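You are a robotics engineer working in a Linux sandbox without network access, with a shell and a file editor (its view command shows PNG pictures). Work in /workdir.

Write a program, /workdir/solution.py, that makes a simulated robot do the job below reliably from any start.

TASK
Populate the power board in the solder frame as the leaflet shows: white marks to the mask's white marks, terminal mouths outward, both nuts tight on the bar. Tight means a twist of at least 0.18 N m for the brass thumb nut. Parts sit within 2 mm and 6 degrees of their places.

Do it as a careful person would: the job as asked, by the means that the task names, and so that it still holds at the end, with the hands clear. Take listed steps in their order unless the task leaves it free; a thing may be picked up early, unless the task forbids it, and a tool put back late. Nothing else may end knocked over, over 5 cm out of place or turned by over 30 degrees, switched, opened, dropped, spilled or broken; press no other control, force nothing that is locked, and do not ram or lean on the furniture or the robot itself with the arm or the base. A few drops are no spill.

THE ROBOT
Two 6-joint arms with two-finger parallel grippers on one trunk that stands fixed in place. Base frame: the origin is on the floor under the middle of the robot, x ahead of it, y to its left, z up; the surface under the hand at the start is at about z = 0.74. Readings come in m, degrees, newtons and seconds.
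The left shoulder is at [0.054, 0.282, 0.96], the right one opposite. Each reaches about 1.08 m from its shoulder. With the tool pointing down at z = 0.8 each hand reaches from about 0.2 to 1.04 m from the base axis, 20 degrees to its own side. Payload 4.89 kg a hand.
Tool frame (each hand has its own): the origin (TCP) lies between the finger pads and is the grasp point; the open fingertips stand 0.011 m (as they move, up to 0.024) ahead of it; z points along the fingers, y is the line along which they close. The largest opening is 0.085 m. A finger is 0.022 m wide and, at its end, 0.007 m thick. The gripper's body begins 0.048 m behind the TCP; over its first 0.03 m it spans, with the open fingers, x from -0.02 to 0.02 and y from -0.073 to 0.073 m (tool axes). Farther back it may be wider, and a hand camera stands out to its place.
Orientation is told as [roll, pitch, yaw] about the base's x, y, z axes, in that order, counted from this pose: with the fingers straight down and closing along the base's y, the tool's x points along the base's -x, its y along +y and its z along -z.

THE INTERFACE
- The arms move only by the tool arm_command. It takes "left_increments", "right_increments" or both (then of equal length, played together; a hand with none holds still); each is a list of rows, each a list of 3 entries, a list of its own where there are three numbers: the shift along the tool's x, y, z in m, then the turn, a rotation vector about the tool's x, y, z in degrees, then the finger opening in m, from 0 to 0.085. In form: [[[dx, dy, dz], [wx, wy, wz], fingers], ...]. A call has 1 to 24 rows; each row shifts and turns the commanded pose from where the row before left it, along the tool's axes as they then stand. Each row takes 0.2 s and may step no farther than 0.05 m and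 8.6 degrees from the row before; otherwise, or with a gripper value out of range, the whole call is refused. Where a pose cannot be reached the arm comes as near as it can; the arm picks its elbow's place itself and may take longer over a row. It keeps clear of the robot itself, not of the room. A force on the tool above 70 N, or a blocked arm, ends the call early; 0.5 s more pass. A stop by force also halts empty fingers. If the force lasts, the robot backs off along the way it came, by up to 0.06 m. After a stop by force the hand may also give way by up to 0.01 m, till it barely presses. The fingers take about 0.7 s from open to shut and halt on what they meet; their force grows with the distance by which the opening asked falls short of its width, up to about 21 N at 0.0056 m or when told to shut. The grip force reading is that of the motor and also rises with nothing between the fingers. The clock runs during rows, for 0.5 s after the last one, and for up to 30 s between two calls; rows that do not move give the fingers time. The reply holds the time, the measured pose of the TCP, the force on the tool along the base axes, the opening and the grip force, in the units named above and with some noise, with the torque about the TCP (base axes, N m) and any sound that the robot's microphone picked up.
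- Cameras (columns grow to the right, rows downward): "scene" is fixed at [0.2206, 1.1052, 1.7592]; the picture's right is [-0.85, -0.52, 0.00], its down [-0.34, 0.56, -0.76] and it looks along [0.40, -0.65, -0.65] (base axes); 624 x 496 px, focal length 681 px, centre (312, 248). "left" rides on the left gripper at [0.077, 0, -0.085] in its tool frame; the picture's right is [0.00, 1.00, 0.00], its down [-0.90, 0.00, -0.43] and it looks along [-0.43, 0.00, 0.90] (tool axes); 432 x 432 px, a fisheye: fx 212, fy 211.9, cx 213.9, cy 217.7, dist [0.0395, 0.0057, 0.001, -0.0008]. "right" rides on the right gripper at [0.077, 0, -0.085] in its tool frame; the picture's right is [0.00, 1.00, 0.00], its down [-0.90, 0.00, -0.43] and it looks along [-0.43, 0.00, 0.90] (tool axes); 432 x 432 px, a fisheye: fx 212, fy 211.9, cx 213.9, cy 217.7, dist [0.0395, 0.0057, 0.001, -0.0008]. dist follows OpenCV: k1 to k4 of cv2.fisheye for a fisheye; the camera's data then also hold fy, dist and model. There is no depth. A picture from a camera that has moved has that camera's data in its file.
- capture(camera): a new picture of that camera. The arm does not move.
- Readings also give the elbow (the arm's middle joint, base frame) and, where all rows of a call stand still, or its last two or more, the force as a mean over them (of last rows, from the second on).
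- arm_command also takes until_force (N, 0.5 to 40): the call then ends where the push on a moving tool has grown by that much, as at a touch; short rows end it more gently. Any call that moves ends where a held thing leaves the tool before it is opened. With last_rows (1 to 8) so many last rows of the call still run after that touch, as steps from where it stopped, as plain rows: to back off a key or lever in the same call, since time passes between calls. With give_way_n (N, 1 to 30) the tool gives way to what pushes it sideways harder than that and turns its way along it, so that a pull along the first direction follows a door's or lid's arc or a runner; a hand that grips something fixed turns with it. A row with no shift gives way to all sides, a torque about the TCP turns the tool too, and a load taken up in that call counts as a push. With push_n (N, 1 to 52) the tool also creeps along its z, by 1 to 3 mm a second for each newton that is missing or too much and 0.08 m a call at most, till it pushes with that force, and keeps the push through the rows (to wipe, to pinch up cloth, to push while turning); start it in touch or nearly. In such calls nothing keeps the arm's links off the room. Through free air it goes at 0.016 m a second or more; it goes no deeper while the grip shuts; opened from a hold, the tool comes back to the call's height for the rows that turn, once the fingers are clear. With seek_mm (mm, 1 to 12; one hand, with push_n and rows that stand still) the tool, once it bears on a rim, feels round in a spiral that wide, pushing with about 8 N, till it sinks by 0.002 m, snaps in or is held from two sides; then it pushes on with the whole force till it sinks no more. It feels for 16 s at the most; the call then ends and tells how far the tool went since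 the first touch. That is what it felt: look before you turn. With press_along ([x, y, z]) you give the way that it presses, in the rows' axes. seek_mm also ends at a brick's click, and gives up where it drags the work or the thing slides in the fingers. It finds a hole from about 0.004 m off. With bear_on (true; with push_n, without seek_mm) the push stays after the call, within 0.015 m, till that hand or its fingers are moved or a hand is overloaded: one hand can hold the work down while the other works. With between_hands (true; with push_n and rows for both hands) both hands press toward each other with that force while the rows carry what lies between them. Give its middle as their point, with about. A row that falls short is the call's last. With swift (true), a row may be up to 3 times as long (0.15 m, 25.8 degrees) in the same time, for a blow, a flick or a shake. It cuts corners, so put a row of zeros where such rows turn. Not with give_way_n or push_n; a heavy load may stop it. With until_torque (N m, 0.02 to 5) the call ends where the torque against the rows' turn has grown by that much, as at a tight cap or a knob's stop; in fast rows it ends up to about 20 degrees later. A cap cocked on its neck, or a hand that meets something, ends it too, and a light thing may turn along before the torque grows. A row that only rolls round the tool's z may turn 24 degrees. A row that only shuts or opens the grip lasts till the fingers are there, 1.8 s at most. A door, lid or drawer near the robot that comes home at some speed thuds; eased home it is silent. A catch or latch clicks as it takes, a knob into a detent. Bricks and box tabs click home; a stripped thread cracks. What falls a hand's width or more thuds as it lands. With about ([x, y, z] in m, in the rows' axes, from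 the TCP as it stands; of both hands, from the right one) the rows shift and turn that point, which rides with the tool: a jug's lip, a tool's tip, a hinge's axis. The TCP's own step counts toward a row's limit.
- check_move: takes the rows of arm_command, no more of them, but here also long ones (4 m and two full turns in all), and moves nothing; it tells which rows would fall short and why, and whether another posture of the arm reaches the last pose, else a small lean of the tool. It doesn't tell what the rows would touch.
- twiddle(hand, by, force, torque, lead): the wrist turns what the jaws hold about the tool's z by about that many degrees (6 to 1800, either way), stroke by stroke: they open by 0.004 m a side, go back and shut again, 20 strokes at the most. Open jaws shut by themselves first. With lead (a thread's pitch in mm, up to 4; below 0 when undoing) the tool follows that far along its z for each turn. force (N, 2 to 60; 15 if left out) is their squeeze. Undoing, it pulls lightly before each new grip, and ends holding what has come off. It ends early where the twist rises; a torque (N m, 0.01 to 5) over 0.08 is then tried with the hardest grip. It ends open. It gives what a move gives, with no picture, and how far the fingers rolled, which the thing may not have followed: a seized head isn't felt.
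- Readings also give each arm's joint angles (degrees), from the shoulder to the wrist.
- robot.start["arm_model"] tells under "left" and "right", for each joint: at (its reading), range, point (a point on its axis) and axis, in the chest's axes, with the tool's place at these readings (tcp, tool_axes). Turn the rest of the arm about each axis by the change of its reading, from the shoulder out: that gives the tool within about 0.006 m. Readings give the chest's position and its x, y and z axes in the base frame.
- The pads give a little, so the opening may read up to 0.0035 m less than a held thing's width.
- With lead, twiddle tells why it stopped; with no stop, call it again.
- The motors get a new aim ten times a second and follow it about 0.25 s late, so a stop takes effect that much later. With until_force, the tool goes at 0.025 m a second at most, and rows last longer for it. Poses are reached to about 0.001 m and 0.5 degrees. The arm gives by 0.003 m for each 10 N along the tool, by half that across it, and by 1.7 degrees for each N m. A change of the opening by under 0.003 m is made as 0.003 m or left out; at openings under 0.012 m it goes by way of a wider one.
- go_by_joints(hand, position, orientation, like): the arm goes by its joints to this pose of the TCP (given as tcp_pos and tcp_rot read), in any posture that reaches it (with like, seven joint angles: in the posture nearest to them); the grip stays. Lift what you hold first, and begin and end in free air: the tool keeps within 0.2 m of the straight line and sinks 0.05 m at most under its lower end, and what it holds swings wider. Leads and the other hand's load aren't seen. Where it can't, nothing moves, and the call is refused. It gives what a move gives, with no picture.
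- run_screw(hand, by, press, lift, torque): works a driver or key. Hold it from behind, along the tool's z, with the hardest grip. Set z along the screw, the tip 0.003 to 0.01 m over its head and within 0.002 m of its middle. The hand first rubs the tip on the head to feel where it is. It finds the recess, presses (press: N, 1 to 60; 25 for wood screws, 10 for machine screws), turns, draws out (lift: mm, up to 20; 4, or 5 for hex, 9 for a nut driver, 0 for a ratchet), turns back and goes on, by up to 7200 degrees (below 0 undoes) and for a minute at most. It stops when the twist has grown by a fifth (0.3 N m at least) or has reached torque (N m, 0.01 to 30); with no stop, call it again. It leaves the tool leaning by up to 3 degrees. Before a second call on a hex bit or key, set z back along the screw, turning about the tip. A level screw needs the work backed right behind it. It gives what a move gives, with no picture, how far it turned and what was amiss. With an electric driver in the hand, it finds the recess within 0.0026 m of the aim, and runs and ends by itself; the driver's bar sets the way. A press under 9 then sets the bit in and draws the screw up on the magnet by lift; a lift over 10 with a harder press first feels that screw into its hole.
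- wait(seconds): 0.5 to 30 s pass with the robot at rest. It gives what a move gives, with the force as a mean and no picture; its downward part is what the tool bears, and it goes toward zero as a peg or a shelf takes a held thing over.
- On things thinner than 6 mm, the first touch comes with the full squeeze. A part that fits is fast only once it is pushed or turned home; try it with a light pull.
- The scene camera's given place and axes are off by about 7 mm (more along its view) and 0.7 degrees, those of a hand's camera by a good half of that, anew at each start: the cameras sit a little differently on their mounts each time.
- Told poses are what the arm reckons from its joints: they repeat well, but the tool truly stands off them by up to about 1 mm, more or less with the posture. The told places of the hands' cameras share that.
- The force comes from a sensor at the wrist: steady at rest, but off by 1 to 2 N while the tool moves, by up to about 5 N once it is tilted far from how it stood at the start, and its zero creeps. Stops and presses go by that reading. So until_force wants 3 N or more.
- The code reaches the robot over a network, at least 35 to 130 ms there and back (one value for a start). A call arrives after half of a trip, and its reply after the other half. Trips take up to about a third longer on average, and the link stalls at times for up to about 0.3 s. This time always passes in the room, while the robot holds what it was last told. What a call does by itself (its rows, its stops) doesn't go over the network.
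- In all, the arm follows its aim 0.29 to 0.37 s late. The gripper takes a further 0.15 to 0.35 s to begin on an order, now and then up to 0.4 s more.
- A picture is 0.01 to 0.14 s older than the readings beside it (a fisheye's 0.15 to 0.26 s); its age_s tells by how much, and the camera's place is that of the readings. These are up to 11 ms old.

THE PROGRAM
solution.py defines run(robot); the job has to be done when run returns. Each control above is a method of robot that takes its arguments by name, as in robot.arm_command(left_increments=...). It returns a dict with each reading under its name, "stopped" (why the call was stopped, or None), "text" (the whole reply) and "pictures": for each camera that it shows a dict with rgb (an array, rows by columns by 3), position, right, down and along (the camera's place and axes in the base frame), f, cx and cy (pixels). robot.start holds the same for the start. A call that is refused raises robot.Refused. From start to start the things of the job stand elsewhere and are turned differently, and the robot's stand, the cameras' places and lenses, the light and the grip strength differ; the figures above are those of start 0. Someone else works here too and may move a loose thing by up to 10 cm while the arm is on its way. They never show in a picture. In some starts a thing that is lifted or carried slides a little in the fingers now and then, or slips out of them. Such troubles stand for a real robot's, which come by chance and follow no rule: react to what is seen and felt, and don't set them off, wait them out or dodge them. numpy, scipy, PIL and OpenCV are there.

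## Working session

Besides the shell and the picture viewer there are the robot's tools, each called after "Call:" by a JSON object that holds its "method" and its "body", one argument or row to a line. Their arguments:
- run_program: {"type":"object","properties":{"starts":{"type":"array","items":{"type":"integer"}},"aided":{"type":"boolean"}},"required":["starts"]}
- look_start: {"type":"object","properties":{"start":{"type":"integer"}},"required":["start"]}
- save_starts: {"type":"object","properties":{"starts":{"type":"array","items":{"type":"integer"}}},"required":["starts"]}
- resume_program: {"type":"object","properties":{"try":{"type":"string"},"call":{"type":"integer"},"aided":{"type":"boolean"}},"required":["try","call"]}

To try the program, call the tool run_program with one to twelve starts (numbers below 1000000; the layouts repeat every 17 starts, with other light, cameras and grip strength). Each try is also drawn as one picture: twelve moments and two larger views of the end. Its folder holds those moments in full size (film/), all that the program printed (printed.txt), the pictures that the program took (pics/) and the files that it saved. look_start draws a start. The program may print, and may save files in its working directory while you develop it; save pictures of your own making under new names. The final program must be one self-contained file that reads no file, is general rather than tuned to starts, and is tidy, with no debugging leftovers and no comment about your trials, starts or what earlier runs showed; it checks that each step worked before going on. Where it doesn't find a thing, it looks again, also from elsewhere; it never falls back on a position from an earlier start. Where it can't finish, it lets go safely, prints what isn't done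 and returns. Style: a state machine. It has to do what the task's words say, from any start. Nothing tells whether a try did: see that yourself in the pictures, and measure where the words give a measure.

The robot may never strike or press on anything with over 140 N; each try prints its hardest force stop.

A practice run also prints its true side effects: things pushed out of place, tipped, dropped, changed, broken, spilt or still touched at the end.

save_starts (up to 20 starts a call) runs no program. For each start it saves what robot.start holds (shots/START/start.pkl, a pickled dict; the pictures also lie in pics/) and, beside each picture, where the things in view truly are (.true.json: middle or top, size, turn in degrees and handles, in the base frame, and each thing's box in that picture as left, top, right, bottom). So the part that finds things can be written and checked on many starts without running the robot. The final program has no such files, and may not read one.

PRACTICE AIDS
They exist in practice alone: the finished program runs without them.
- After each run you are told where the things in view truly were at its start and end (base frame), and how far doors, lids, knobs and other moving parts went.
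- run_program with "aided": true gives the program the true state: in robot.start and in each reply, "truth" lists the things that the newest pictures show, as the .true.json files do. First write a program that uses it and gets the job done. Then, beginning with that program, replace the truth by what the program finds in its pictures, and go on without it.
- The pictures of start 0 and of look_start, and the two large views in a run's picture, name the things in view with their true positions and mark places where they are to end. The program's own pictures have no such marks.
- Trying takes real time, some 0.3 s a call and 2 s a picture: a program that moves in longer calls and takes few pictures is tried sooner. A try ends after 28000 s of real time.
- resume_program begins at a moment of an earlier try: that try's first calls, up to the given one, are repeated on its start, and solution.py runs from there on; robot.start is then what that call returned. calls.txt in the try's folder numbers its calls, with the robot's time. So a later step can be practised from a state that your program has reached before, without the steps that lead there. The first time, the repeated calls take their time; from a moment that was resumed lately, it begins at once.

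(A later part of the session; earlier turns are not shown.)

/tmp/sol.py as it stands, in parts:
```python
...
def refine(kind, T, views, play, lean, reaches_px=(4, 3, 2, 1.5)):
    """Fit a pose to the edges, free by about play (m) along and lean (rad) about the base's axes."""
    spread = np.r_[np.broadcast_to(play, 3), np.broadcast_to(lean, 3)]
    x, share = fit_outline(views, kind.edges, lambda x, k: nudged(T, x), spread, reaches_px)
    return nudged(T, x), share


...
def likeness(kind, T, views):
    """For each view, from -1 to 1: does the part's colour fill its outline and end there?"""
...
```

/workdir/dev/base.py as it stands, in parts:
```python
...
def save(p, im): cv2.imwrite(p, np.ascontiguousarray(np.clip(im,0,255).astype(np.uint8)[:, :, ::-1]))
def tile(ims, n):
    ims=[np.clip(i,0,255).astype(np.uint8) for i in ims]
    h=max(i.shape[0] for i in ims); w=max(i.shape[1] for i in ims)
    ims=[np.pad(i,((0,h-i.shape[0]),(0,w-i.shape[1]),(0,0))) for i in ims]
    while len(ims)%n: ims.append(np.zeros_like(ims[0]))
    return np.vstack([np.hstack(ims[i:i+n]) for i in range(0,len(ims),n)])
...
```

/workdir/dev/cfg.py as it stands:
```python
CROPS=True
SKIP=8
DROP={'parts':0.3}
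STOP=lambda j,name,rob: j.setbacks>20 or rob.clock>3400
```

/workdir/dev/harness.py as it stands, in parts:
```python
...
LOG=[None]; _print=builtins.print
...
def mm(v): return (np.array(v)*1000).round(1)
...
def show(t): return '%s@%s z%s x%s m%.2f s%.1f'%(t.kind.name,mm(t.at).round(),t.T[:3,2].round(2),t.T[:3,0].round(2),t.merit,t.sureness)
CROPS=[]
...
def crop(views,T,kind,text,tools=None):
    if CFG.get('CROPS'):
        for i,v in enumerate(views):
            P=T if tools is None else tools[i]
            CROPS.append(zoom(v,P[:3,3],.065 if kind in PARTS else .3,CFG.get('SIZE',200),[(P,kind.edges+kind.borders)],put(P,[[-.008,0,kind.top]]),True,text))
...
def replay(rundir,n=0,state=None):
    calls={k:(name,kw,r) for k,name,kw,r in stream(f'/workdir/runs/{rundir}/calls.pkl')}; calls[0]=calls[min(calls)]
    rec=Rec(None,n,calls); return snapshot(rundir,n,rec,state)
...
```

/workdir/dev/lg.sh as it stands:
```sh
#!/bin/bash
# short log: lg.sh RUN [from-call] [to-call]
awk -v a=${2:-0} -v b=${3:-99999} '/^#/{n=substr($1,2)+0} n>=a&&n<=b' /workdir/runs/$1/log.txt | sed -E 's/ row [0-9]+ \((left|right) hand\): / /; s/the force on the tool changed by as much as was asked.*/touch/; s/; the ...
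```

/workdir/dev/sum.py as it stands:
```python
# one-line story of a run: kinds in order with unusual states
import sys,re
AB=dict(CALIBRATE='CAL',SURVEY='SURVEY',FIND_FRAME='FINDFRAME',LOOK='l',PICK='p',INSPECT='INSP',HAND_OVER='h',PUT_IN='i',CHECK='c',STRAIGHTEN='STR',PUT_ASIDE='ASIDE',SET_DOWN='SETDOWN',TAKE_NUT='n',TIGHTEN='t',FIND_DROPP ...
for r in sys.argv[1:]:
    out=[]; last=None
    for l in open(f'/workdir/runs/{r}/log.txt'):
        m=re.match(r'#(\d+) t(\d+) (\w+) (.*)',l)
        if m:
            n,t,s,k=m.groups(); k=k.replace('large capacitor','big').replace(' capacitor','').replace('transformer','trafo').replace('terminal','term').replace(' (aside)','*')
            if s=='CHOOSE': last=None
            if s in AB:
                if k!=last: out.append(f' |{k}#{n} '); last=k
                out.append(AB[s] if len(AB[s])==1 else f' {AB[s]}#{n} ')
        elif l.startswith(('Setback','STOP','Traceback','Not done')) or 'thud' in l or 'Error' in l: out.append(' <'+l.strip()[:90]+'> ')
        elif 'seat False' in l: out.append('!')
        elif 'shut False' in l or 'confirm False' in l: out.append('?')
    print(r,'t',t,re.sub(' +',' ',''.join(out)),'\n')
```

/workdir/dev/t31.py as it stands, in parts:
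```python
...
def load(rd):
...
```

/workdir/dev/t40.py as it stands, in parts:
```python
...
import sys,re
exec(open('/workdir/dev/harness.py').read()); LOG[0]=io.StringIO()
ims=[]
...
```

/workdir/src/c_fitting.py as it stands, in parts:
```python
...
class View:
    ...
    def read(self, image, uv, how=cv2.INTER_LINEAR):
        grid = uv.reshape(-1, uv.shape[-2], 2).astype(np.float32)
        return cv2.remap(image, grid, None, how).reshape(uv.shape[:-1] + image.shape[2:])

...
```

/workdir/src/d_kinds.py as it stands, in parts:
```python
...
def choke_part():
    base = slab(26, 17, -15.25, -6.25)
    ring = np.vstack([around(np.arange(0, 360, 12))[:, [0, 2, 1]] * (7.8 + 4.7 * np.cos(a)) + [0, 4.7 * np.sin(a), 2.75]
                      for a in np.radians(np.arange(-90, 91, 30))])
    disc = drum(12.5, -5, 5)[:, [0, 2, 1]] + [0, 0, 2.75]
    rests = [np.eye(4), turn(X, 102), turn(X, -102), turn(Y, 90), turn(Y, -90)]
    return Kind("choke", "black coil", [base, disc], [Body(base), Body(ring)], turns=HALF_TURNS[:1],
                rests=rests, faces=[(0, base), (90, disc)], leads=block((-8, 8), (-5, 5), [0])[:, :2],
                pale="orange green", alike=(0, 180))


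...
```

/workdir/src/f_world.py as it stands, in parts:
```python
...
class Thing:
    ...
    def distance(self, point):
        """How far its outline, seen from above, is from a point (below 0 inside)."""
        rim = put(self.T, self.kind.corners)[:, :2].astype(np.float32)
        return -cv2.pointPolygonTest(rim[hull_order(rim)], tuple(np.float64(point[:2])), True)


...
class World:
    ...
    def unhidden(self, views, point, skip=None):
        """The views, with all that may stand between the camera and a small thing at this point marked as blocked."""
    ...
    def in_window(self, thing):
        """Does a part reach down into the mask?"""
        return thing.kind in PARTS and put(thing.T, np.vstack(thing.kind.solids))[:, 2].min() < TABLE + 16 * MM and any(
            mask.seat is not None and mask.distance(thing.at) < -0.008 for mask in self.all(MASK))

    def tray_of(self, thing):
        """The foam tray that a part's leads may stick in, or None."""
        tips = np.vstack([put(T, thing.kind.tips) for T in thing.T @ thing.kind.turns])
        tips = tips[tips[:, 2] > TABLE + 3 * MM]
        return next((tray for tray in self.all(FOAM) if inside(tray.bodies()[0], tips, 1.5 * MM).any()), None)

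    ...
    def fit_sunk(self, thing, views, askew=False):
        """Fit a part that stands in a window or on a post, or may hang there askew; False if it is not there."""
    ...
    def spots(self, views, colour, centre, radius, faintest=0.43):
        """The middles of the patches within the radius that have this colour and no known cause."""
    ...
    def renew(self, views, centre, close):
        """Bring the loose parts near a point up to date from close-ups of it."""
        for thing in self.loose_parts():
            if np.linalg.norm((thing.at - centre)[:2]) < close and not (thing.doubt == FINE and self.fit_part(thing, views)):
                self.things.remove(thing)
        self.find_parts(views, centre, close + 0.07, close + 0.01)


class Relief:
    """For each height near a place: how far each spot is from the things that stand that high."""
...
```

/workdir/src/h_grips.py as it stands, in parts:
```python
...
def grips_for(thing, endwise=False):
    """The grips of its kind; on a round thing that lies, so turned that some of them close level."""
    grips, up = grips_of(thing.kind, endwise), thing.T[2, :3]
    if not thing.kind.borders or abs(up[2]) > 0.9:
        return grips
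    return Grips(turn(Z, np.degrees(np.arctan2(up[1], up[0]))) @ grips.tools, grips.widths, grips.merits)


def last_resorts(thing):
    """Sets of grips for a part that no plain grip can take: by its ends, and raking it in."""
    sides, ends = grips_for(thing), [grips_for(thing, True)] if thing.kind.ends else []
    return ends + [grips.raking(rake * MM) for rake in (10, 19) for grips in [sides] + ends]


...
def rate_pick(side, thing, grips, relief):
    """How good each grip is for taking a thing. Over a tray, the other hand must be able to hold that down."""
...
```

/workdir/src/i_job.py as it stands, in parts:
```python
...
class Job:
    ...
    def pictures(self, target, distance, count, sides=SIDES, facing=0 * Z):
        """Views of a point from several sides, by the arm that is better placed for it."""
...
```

View /workdir/v/a.png

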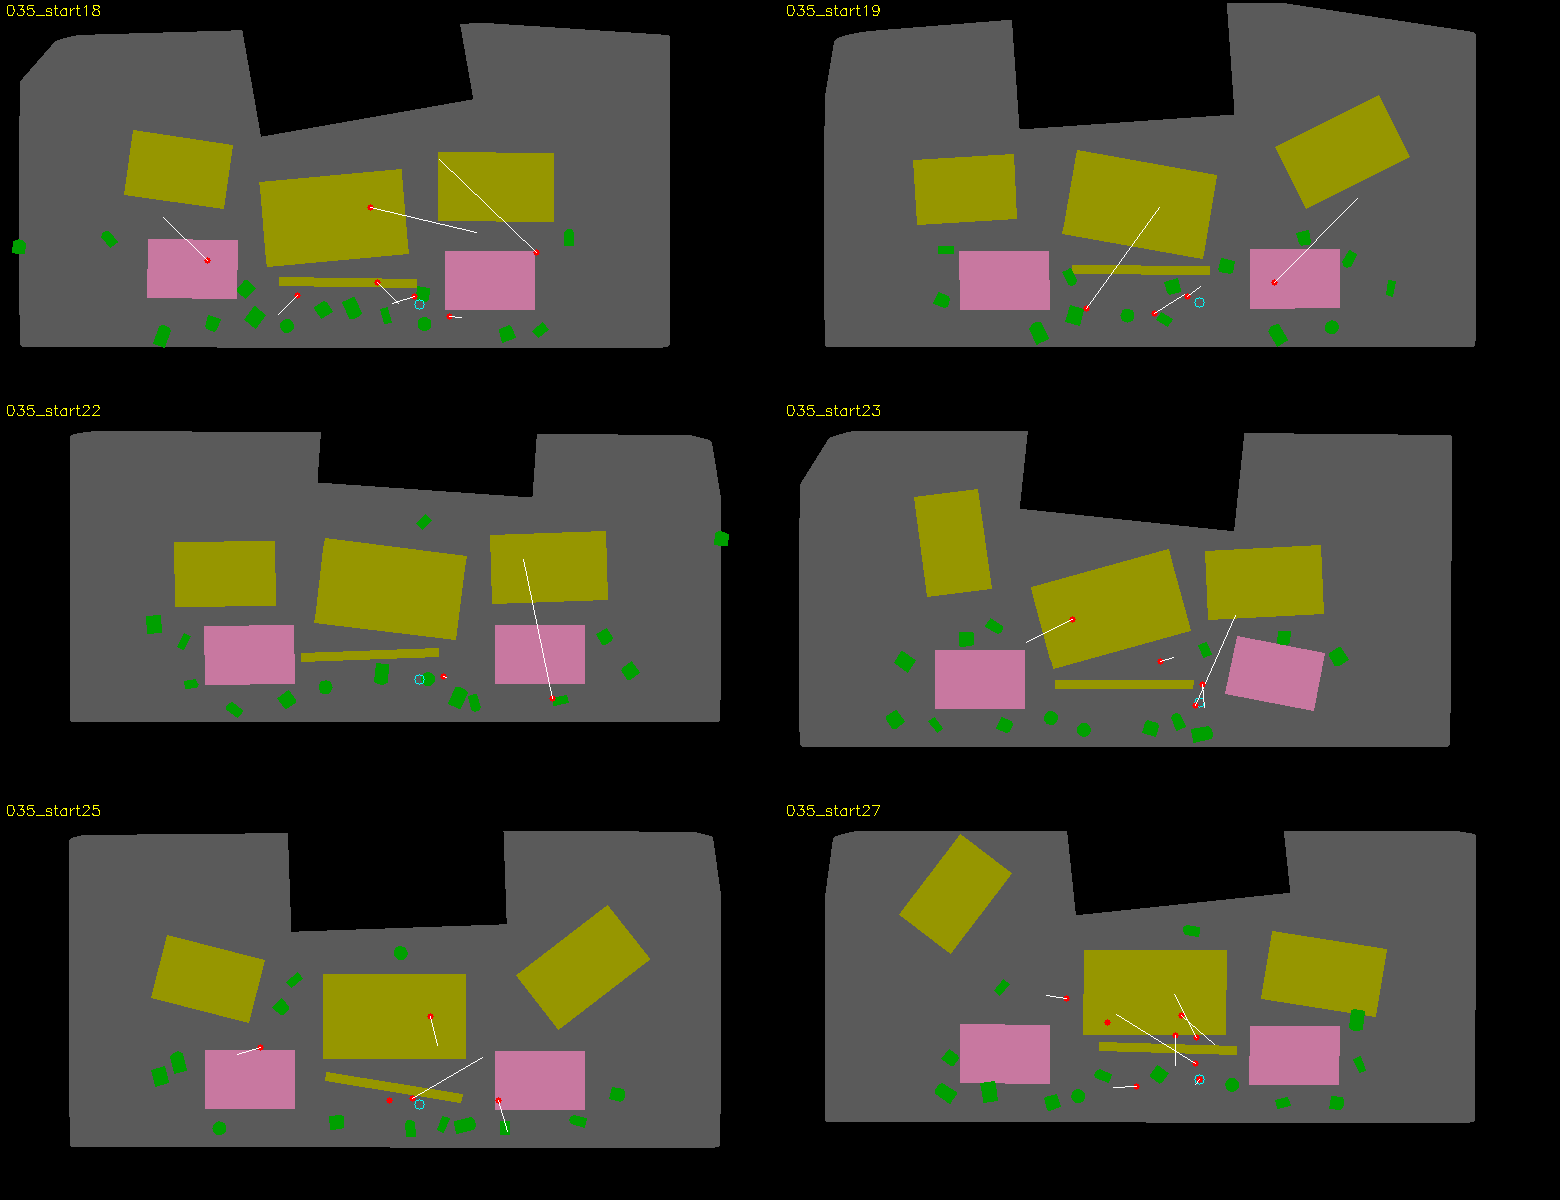

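```bash
cd /workdir; sh dev/lg.sh 035_start25 1285 1400 | head -50; echo ======; sh dev/lg.sh 035_start27 1170 1300 | head -60
```

```text
 plan left tilt 0 w [26.] merit [1.21] spot None
#1285 t2960 PICK nut
 confirm True [0.4 0.2 -0.1]
 feel short 0.4
 shut True gap 25.2 width 26.0 F [-2.5 -0.4 1.8]
 fit_grip left 1 share 1.00 move [0. -0. 0.1] [-0. 0.1 0.] gap 25.2
#1293 t2982 PUT_IN nut
 #1294 left {} F[-1.8, 0.0, 0.5] the held thing left the tool
Setback in state put_in: the nut slipped out
#1294 t2984 FIND_DROPPED nut
 identify brass [604. 332.] nut@[600. 331. 745.] z[0. -0. -1.] x[1. 0.01 0.] m1.88 s0.6
#1301 t2998 LOOK nut
 identify brass [604. 330.] nut@[600. 331. 745.] z[-0. -0. -1.] x[1. 0.08 -0.] m1.90 s1.4
 plan left tilt 4 w [26.] merit [0.93] spot [630. 190. 745.8]
#1310 t3018 PICK nut
 confirm True [-0.5 -0.1 -0.3]
 feel short 0.0
 shut True gap 25.2 width 26.0 F [-2. -1.2 1.6]
 fit_grip left 1 share 1.00 move [-1.3 0.1 1.2] [-0. 5.2 -0.] gap 25.2
#1317 t3047 PUT_ASIDE nut
 fit_grip left 1 share 1.00 move [0. -0. 0.] [0. 0. -0.] gap 25.2
 feel short 1.7 3.0
#1323 t3058 LOOK nut
 identify brass [630. 190.] nut@[629. 190. 746.] z[0. 0. -1.] x[1. -0.06 0.] m1.92 s1.4
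 plan right tilt 3 w [26.] merit [0.93] spot [670. 150. 745.7]
#1332 t3098 PICK nut
 confirm True [-0.6 0.3 -0.3]
 feel short -0.9
 shut True gap 26.0 width 26.0 F [-0.1 -0.2 0.9]
 fit_grip right 1 share 0.98 move [-1.2 -0.2 1.4] [0. 5.5 -0.1] gap 26.0
#1339 t3111 PUT_ASIDE nut
 fit_grip right 1 share 0.97 move [-0. -0. -0.] [0. -0. -0.] gap 26.0
 feel short 1.9 3.0
#1345 t3124 LOOK nut
 identify brass [668. 148.] nut@[668. 149. 745.] z[-0. -0. -1.] x[1. 0.01 -0.] m2.01 s1.3
 plan left tilt 5 w [26.] merit [0.93] spot [640. 100. 746.2]
#1354 t3158 PICK nut
 confirm True [1.1 0.3 -0.3]
 feel short 0.2
 shut True gap 25.5 width 26.0 F [-2.6 -0.6 1.6]
 fit_grip left 1 share 1.00 move [-0.2 0. -0.1] [-0. -0.1 0.] gap 25.5
#1361 t3169 PUT_ASIDE nut
 fit_grip left 1 share 1.00 move [-0.1 -0. -0.] [0. -0. -0.] gap 25.5
 feel short 1.0 3.0
#1367 t3180 LOOK nut
 identify brass [640. 100.] nut@[640. 99. 746.] z[0. -0. -1.] x[1. -0.04 0.] m1.89 s0.7
 plan left tilt 5 w [26.] merit [0.93] spot [680. 60. 746.]
#1375 t3196 PICK nut
 confirm True [-0.1 0.2 -0.1]
 feel short -0.4
======
 plan left tilt 4 w [26.] merit [1.21] spot None
#1171 t3071 PICK nut
 confirm True [-0. -0. -0.3]
 feel short 0.2
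 shut True gap 25.9 width 26.0 F [-0.4 -0.3 0.5]
 fit_grip left 1 share 1.00 move [-1. -0.2 1.1] [-0. 3.5 0.] gap 25.9
#1178 t3091 PUT_IN nut
 INJECTED drop at [834. 186. 824.] gap 0.0
Setback in state put_in: the nut slipped out
#1180 t3095 FIND_DROPPED nut
 identify brass [812. 100.] nut@[828. 118. 768.] z[-0.45 0.88 -0.14] x[0.89 0.46 -0.] m1.21 s0.1
 identify black [856. 26.] nut@[845. 24. 771.] z[0.05 -1. 0.] x[1. 0.05 0.] m0.98 s0.0
#1187 t3111 LOOK nut
 identify brass [826. 116.] nut@[828. 119. 769.] z[-0. -0. 1.] x[1. -0.01 0.] m1.26 s0.4
 plan left tilt 5 w [26.] merit [0.93] spot [740. 70. 748.3]
#1200 t3191 PICK nut
 confirm True [-0.2 0.1 0.]
 feel short 0.1
 shut True gap 25.2 width 26.0 F [-0.4 0. 1.1]
 fit_grip left 1 share 0.87 move [-1.2 -0.3 1.] [0.1 -1.2 0.1] gap 25.2
#1207 t3213 PUT_ASIDE nut
 fit_grip left 1 share 0.83 move [-0.1 0. -0.1] [-0. -0.1 -0.] gap 25.2
 feel short 2.4 3.0
#1213 t3224 LOOK nut
 identify brass [738. 70.] nut@[737. 70. 745.] z[-0. -0. -1.] x[1. -0.05 -0.] m1.95 s1.3
 plan right tilt 3 w [26.] merit [0.93] spot [690. 40. 745.7]
#1222 t3274 PICK nut
 confirm True [0.1 0.7 -0.1]
 feel short -0.4
 shut True gap 25.5 width 26.0 F [0. 0.5 -0.1]
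 fit_grip right 1 share 1.00 move [-0. 0. -0.] [-0. 0. 0.] gap 25.5
#1229 t3286 PUT_ASIDE nut
 fit_grip right 1 share 0.97 move [0. 0. 0.] [-0. 0. 0.] gap 25.5
 feel short 1.7 3.0
#1235 t3297 LOOK nut
 identify brass [690. 42.] nut@[689. 41. 745.] z[0. -0. -1.] x[1. 0.01 0.] m2.02 s1.4
 plan right tilt 4 w [26.] merit [0.93] spot [730. 80. 745.8]
#1243 t3313 PICK nut
 confirm True [0.3 -0.1 -0.1]
 feel short 0.2
 shut True gap 25.2 width 26.0 F [0. 0.7 -0.3]
 fit_grip right 1 share 1.00 move [-0.9 -0. 1.1] [0.1 5.6 0.] gap 25.2
#1251 t3339 PUT_ASIDE nut
 fit_grip right 1 share 1.00 move [0. 0. -0.] [0. -0. -0.] gap 25.2
 feel short 1.9 3.0
#1257 t3351 LOOK nut
 identify brass [728. 78.] nut@[729. 78. 745.] z[-0. 0. -1.] x[1. -0.01 -0.] m1.96 s1.3
 identify brass [812. 94.] nut@[814. 96. 764.] z[0.67 0.03 0.75] x[0.37 0.86 -0.36] m0.94 s0.1
 plan right tilt 5 w [26.] merit [0.93] spot [700. 30. 746.1]
#1265 t3364 PICK nut
 confirm True [0. -0. -0.1]
 feel short 0.4
 shut True gap 25.2 width 26.0 F [0.1 0.4 -0.1]
 fit_grip right 1 share 1.00 move [0. 0. 0.] [-0. 0. 0.] gap 25.2
#1272 t3395 PUT_ASIDE nut
 fit_grip right 1 share 1.00 move [0. 0. 0.] [-0. 0. 0.] gap 25.2
 feel short 1.3 3.0
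STOP stop rule
```

```bash
cd /workdir; python3 dev/sum.py 035_start27 | cut -c1-1500; sh dev/lg.sh 035_start27 1090 1170 | grep -v identify | tail -40; ls runs/035_start27; ls runs/035_start27/film
```

```text
035_start27 t 3395  |board#0 CAL#0 |board#51 lp ASIDE#65 lpic |mask#91 l |big*#98 lp ASIDE#119 |mask#125 lpic |choke#147 lp SETDOWN#164 ASIDE#164 lpi <Setback in state put_in: the choke slipped out> DROPPED#188 lpic |big#225 lphic |big#267 lp SETDOWN#287 ASIDE#287 <Setback in state put_aside: the large capacitor slipped out> DROPPED#289 lphic STR#338 c |film#350 lphic |film#395 lphic |trafo#434 lp INSP#458 ic |purple#473 lp ASIDE#493 lphi <Setback in state put_in: the purple capacitor slipped out> DROPPED#538 lphic STR#589 c |purple#604 lp ASIDE#628 lphi <Setback in state put_in: the purple capacitor slipped out> DROPPED#670 lphic STR#732 c |term#744 l |choke*#762 l |term#771 lph <Setback in state hand_over: the terminal slipped out> DROPPED#798 lphic |term#849 lphi <#880 right {} F[-2.2, 1.4, -1.4] ['heard: thud']> <Setback in state put_in: the terminal slipped out> DROPPED#880 l |term#895 l |term#903 SURVEY#903 |term#936 l |term#945 SURVEY#945 |term#979 SURVEY#979 |term#1011 l |term#1019 SURVEY#1019 <STOP SKIPPED terminal> |relay#1051 lpic |relay#1077 l |term*#1086 l |relay#1094 lpi <Setback in state put_in: the relay slipped out> DROPPED#1111 lpic |bar#1143 lpic |nut#1163 lpi <Setback in state put_in: the nut slipped out> DROPPED#1180 lp ASIDE#1207 lp ASIDE#1229 lp ASIDE#1251 lp ASIDE#1272 <STOP stop rule>  

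#1111 t2906 FIND_DROPPED relay
 TRUE now black relay [889. 307. 753.] 179.0 0
 TRUE now black relay [849. 117. 759.] -91.0 0
#1118 t2920 LOOK relay
 plan left tilt 1 w [29.] merit [1.5] spot None
#1126 t2953 PICK relay
 confirm True [-0.2 -0.1 -0.]
 feel short 0.2
 shut True gap 28.9 width 29.0 F [-0.2 -0.7 1.2]
 fit_grip left 1 share 1.00 move [0.1 0. -1.] [-0.3 3.7 0.6] gap 28.9
#1134 t2975 PUT_IN relay
 fit_grip left 1 share 0.77 move [0. 0. -0.] [-0. 0. 0.] gap 28.9
 fit_large mask 1 0.89 [0. -1.2 0.9] yaw -0.12
 feel short 8.9
 feel short 8.4 8.0
 #1140 left {'push_n': 8, 'seek_mm': 3} F[-0.5, -0.7, 1.7] it sank and bears again, or is held from two sides
 seat True off [-0.5 0.2 1.5] F [-0.5 -0.7 1.7] tilt 4
#1142 t2992 CHECK relay
 fit_large mask 1 0.91 [-0.4 0.4 1.] yaw 0.38
 sits 1 0.3mm 0.2deg [0.1 0.1 0.1] [0.1 -0.3 -0.1] s0.39
 TRUE black relay [0.5 0.1 -3.] yaw-goal 0.4 tilt 0
#1143 t2992 LOOK bar
 fit_large bar 3 0.81 [0.1 -0.7 -0.2] yaw 0.01
 fit_leaning sits bar 0.81
 plan left tilt 0 w [16.] merit [1.28] spot None
#1149 t3007 PICK bar
 confirm True [-0.1 0.2 0.3]
 feel short -0.6
 shut True gap 15.9 width 16.0 F [-0.5 -0.4 0.6]
 fit_grip left 1 share 1.00 move [-0. -0. 0.] [0. -0.1 -0.1] gap 15.9
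#1156 t3047 PUT_IN bar
 fit_grip left 1 share 1.00 move [-0. -0. -0.] [0. 0. -0.] gap 15.9
 fit_large mask 1 0.84 [-0.1 -0.1 0.4] yaw -0.19
 feel short 1.7
 seat True off [0.5 -0.1 0.2] F [-0.7 -0.2 1.] tilt 0
#1162 t3056 CHECK bar
 fit_large mask 1 0.86 [-0.1 -0.1 0.5] yaw -0.04
 fit_leaning sits bar 1.00
 sits 1 1.2mm 0.2deg [0.2 -0. -0.] [0.4 -1.1 0.9] s9.00
#1163 t3056 LOOK nut
calls.pkl
calls.txt
crops.pkl
film
film.png
log.txt
pics
printed.txt
snaps.pkl
solution.py
00_0s.png
01_57s.png
02_156s.png
03_258s.png
04_412s.png
05_750s.png
06_1151s.png
07_1433s.png
08_1775s.png
09_2207s.png
10_2894s.png
11_3405s.png
```

View /workdir/runs/035_start27/film.png

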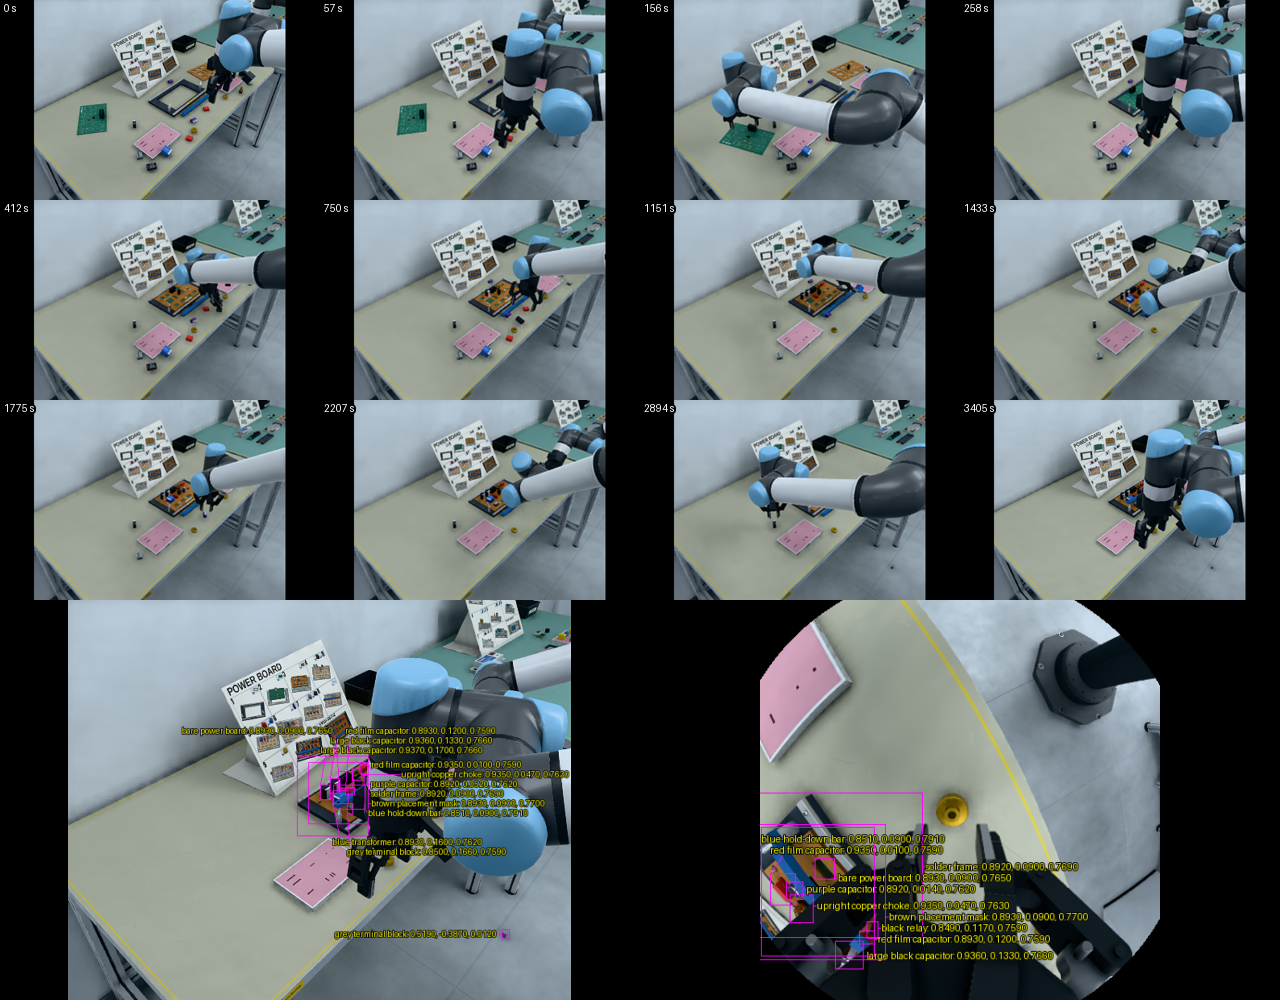

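```bash
cd /workdir; cat > dev/t41.py <<'EOF'
# truth of things matching a regex over the captures of an aided run
import sys,re,pickle
rd,rx,a,b=sys.argv[1],sys.argv[2],int(sys.argv[3]),int(sys.argv[4])
f=open(f'/workdir/runs/{rd}/calls.pkl','rb'); last={}
while True:
    try: k,name,kw,r=pickle.load(f)
    except EOFError: break
    if a<=k<=b and name=='capture':
        s=[(t['name'][-12:],[round(x*1000) for x in t['centre']],t['yaw'],t['tilt']) for t in r.get('truth') or [] if re.search(rx,t['name'])]
        if s and s!=last: print(k,s); last=s
EOF
python3 dev/t41.py 035_start27 'bar' 1140 1300; head -c 1200 runs/035_start27/calls.txt; ls runs/035_start27/pics | head -4
```

```text
1143 [(' power board', [893, 90, 765], -91.0, 0), ('old-down bar', [782, 63, 747], -92.0, 0)]
1156 [(' power board', [893, 90, 765], -91.0, 0), ('old-down bar', [783, 63, 818], -92.0, 0)]
1158 [(' power board', [893, 90, 765], -91.0, 0), ('old-down bar', [849, 91, 818], -91.0, 0)]
1163 [(' power board', [893, 90, 765], -91.0, 0), ('old-down bar', [849, 90, 780], -91.0, 0)]
1183 [(' power board', [893, 90, 765], -91.0, 0), ('old-down bar', [849, 90, 780], -91.0, 1)]
1207 [(' power board', [893, 90, 765], -91.0, 0), ('old-down bar', [851, 90, 791], -91.0, 5)]
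1 2.3 s arm_command
2 4.5 s arm_command
3 4.6 s capture
4 6.9 s arm_command
5 6.9 s capture
6 10.4 s arm_command
7 10.5 s capture
8 13.0 s arm_command
9 13.2 s capture
10 15.5 s arm_command
11 15.6 s capture
12 17.9 s arm_command
13 17.9 s capture
14 21.1 s arm_command
15 23.8 s arm_command
16 23.8 s capture
17 26.1 s arm_command
18 26.1 s capture
19 29.7 s arm_command
20 29.7 s capture
21 32.0 s arm_command
22 32.0 s capture
23 34.3 s arm_command
24 34.4 s capture
25 36.7 s arm_command
26 36.7 s capture
27 43.7 s arm_command
28 43.8 s capture
29 46.5 s arm_command
30 46.5 s capture
31 48.6 s arm_command
32 48.9 s capture
33 51.0 s arm_command
34 51.0 s capture
35 53.7 s arm_command
36 53.8 s capture
37 56.9 s arm_command
38 56.9 s capture
39 62.9 s arm_command
40 68.6 s arm_command
41 68.6 s capture
42 70.9 s arm_command
43 71.0 s capture
44 73.9 s arm_command
45 73.9 s capture
46 76.8 s arm_command
47 76.9 s capture
48 79.8 s arm_command
49 79.8 s capture
50 82.7 s arm_command
51 82.8 s capture
52 116.6 s arm_command
53 116.7 s capture
54 122.3 s arm_command
55 123.6 s arm_command
56 123.6 s capture
57 126.1 s arm_command
58 126.2 s capture
59 132.1 s arm_command
60 132.2 s captu000_left.json
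000_left.png
000_right.json
000_right.png
```

```bash
cd /workdir; cat > /tmp/t1.py <<'EOF'
exec(open('/workdir/dev/harness.py').read()); LOG[0]=sys.stdout if 0 else io.StringIO()
import sys
j=replay('035_start18',386,'plan'); w=j.world; t=j.thing
for f in w.all(FOAM): _print(show(f),f.doubt,f.distance(t.at))
for d in (4,1.5,0.8):
    for f in w.all(FOAM): f.doubt=d*MM
    here=Relief(w,t.at,t)
    _print(d,w.tray_of(t),[ (rate_pick(s,t,grips_for(t),here)>-40).sum() for s in SIDES], [[(rate_pick(s,t,g,here)>-40).sum() for s in SIDES] for g in last_resorts(t)])
j=replay('035_start25',120,'look'); w=j.world; t=j.thing
_print(show(t),w.in_window(t),w.all(MASK)[0].distance(t.at),put(t.T,np.vstack(t.kind.solids))[:,2].min())
views=j.pictures(t.at,0.145,4)
_print(w.fit_sunk(copy.copy(t),views,True))
w.things.remove(t)
for c in ("black coil",): _print(w.spots(views,c,t.at,0.13))
w.renew(views,t.at,0.06)
_print(LOG[0].getvalue())
EOF
python3 /tmp/t1.py
```

```text
foam@[ 718. -140.  741.] z[ 0. -0.  1.] x[0. 1. 0.] m1.00 s0.0 0.004 0.017364409336300898
foam@[742. 453. 742.] z[-0.  0.  1.] x[ 0.02  1.   -0.  ] m1.00 s0.0 0.004 0.44923061524846275
4 <__main__.Thing object at 0x7fdcc052f9d0> [np.int64(0), np.int64(0)] [[np.int64(0), np.int64(0)], [np.int64(0), np.int64(0)], [np.int64(0), np.int64(0)], [np.int64(0), np.int64(0)], [np.int64(0), np.int64(0)]]
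1.5 <__main__.Thing object at 0x7fdcc052f9d0> [np.int64(0), np.int64(0)] [[np.int64(2), np.int64(2)], [np.int64(0), np.int64(0)], [np.int64(0), np.int64(0)], [np.int64(0), np.int64(0)], [np.int64(0), np.int64(0)]]
0.8 <__main__.Thing object at 0x7fdcc052f9d0> [np.int64(6), np.int64(0)] [[np.int64(4), np.int64(2)], [np.int64(6), np.int64(4)], [np.int64(0), np.int64(0)], [np.int64(6), np.int64(4)], [np.int64(0), np.int64(0)]]
choke@[788. -33. 766.] z[-0.96  0.21 -0.21] x[ 0.21  0.98 -0.  ] m1.02 s9.0 False -0.011353927290804273 0.7578625417638767
True
[[ 0.796 -0.03   0.766]
 [ 0.794  0.028  0.766]
 [ 0.794  0.076  0.766]
 [ 0.84  -0.03   0.766]
 [ 0.838  0.074  0.766]
 [ 0.882  0.022  0.766]
 [ 0.842  0.012  0.766]
 [ 0.884 -0.018  0.766]
 [ 0.866  0.046  0.766]]
    identify black [796. -30.] None
    identify black [794.  28.] None
    identify black [794.  76.] None
    identify black [840. -30.] None
    identify black [838.  74.] None
    identify black [882.  22.] None
    identify black [842.  12.] None
    identify black [884. -18.] None
    identify black [866.  46.] None
    identify black [800. -32.] None
```

```bash
cd /workdir; cat > /tmp/t2.py <<'EOF'
exec(open('/workdir/dev/harness.py').read()); LOG[0]=io.StringIO()
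j=replay('035_start25',120,'look'); w=j.world; t=j.thing
views=j.pictures(t.at,0.145,4)
w.things.remove(t)
_lp=locate_part
def locate_part(kind,views_at,near,floor,ground):
    T,m=_lp(kind,views_at,near,floor,ground)
    if kind is CHOKE or m>0.8: _print(mm(near[:2]),kind.name,mm(T[:3,3]),T[:3,2].round(2),'%.2f'%m,floor,ground)
    return T,m
w.renew(views,t.at,0.06)
t2=copy.copy(t); vs=w.unhidden(views,t.at)
T,share=refine(CHOKE,t.T,vs,2*MM,0.1); _print(share,likeness(CHOKE,T,vs),mm(T[:3,3]),T[:3,2].round(2))
crop(vs,T,CHOKE,'x'); save('/workdir/v/a.png',tile(CROPS,4))
EOF
python3 /tmp/t2.py
```

```text
[796. -30.] choke [786.4 -33.3 765.8] [-0.97  0.13 -0.21] 0.93 0.017819445580244064 0.017819445580244064
[794.  28.] choke [797.2  22.3 771. ] [ 0.26 -0.96  0.  ] 0.56 0.017819445580244064 0.017819445580244064
[794.  76.] choke [796.1  70.6 773. ] [ 0. -0.  1.] 0.60 0.017819445580244064 0.017819445580244064
[840. -30.] choke [851.7 -23.  770.7] [0.9  0.45 0.  ] 0.55 0.017819445580244064 0.017819445580244064
[838.  74.] choke [834.8  87.5 770.6] [-0.54  0.84  0.  ] 0.66 0.017819445580244064 0.017999999225139618
[882.  22.] choke [879.7  17.7 765.8] [ 0.95 -0.25 -0.21] 0.60 0.017819445580244064 0.017999999225139618
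[882.  22.] terminal [889.9  37.5 773.4] [-0.  0.  1.] 0.94 0.017819445580244064 0.017999999225139618
[882.  22.] relay [888.   37.2 772.2] [-0.98  0.19  0.  ] 0.99 0.017819445580244064 0.017999999225139618
[842.  12.] choke [849.2   6.6 770.8] [ 0.45 -0.89  0.  ] 0.56 0.017819445580244064 0.017819445580244064
[884. -18.] choke [878.6  -0.9 765.9] [ 0.98  0.07 -0.21] 0.56 0.017819445580244064 0.017819445580244064
[866.  46.] choke [880.5  58.6 770.9] [-0.45  0.89  0.  ] 1.02 0.017819445580244064 0.017999999225139618
[866.  46.] large capacitor [883.1  48.8 770.5] [ 0.06 -1.   -0.  ] 1.14 0.017819445580244064 0.017999999225139618
[866.  46.] terminal [847.3  50.1 776. ] [-0.11  0.99 -0.  ] 1.02 0.017819445580244064 0.017999999225139618
[866.  46.] relay [881.1  50.2 773.2] [0. 0. 1.] 1.06 0.017819445580244064 0.017999999225139618
[866.  46.] nut [847.8  54.1 770.8] [ 0.17 -0.99  0.  ] 0.81 0.017819445580244064 0.017999999225139618
[800. -32.] choke [786.4 -33.4 765.8] [-0.97  0.12 -0.21] 0.92 0.017819445580244064 0.017819445580244064
0.5931818181818181 [0.462 0.439 0.441 0.314] [787.7 -33.3 765.2] [-0.97  0.24 -0.04]
```

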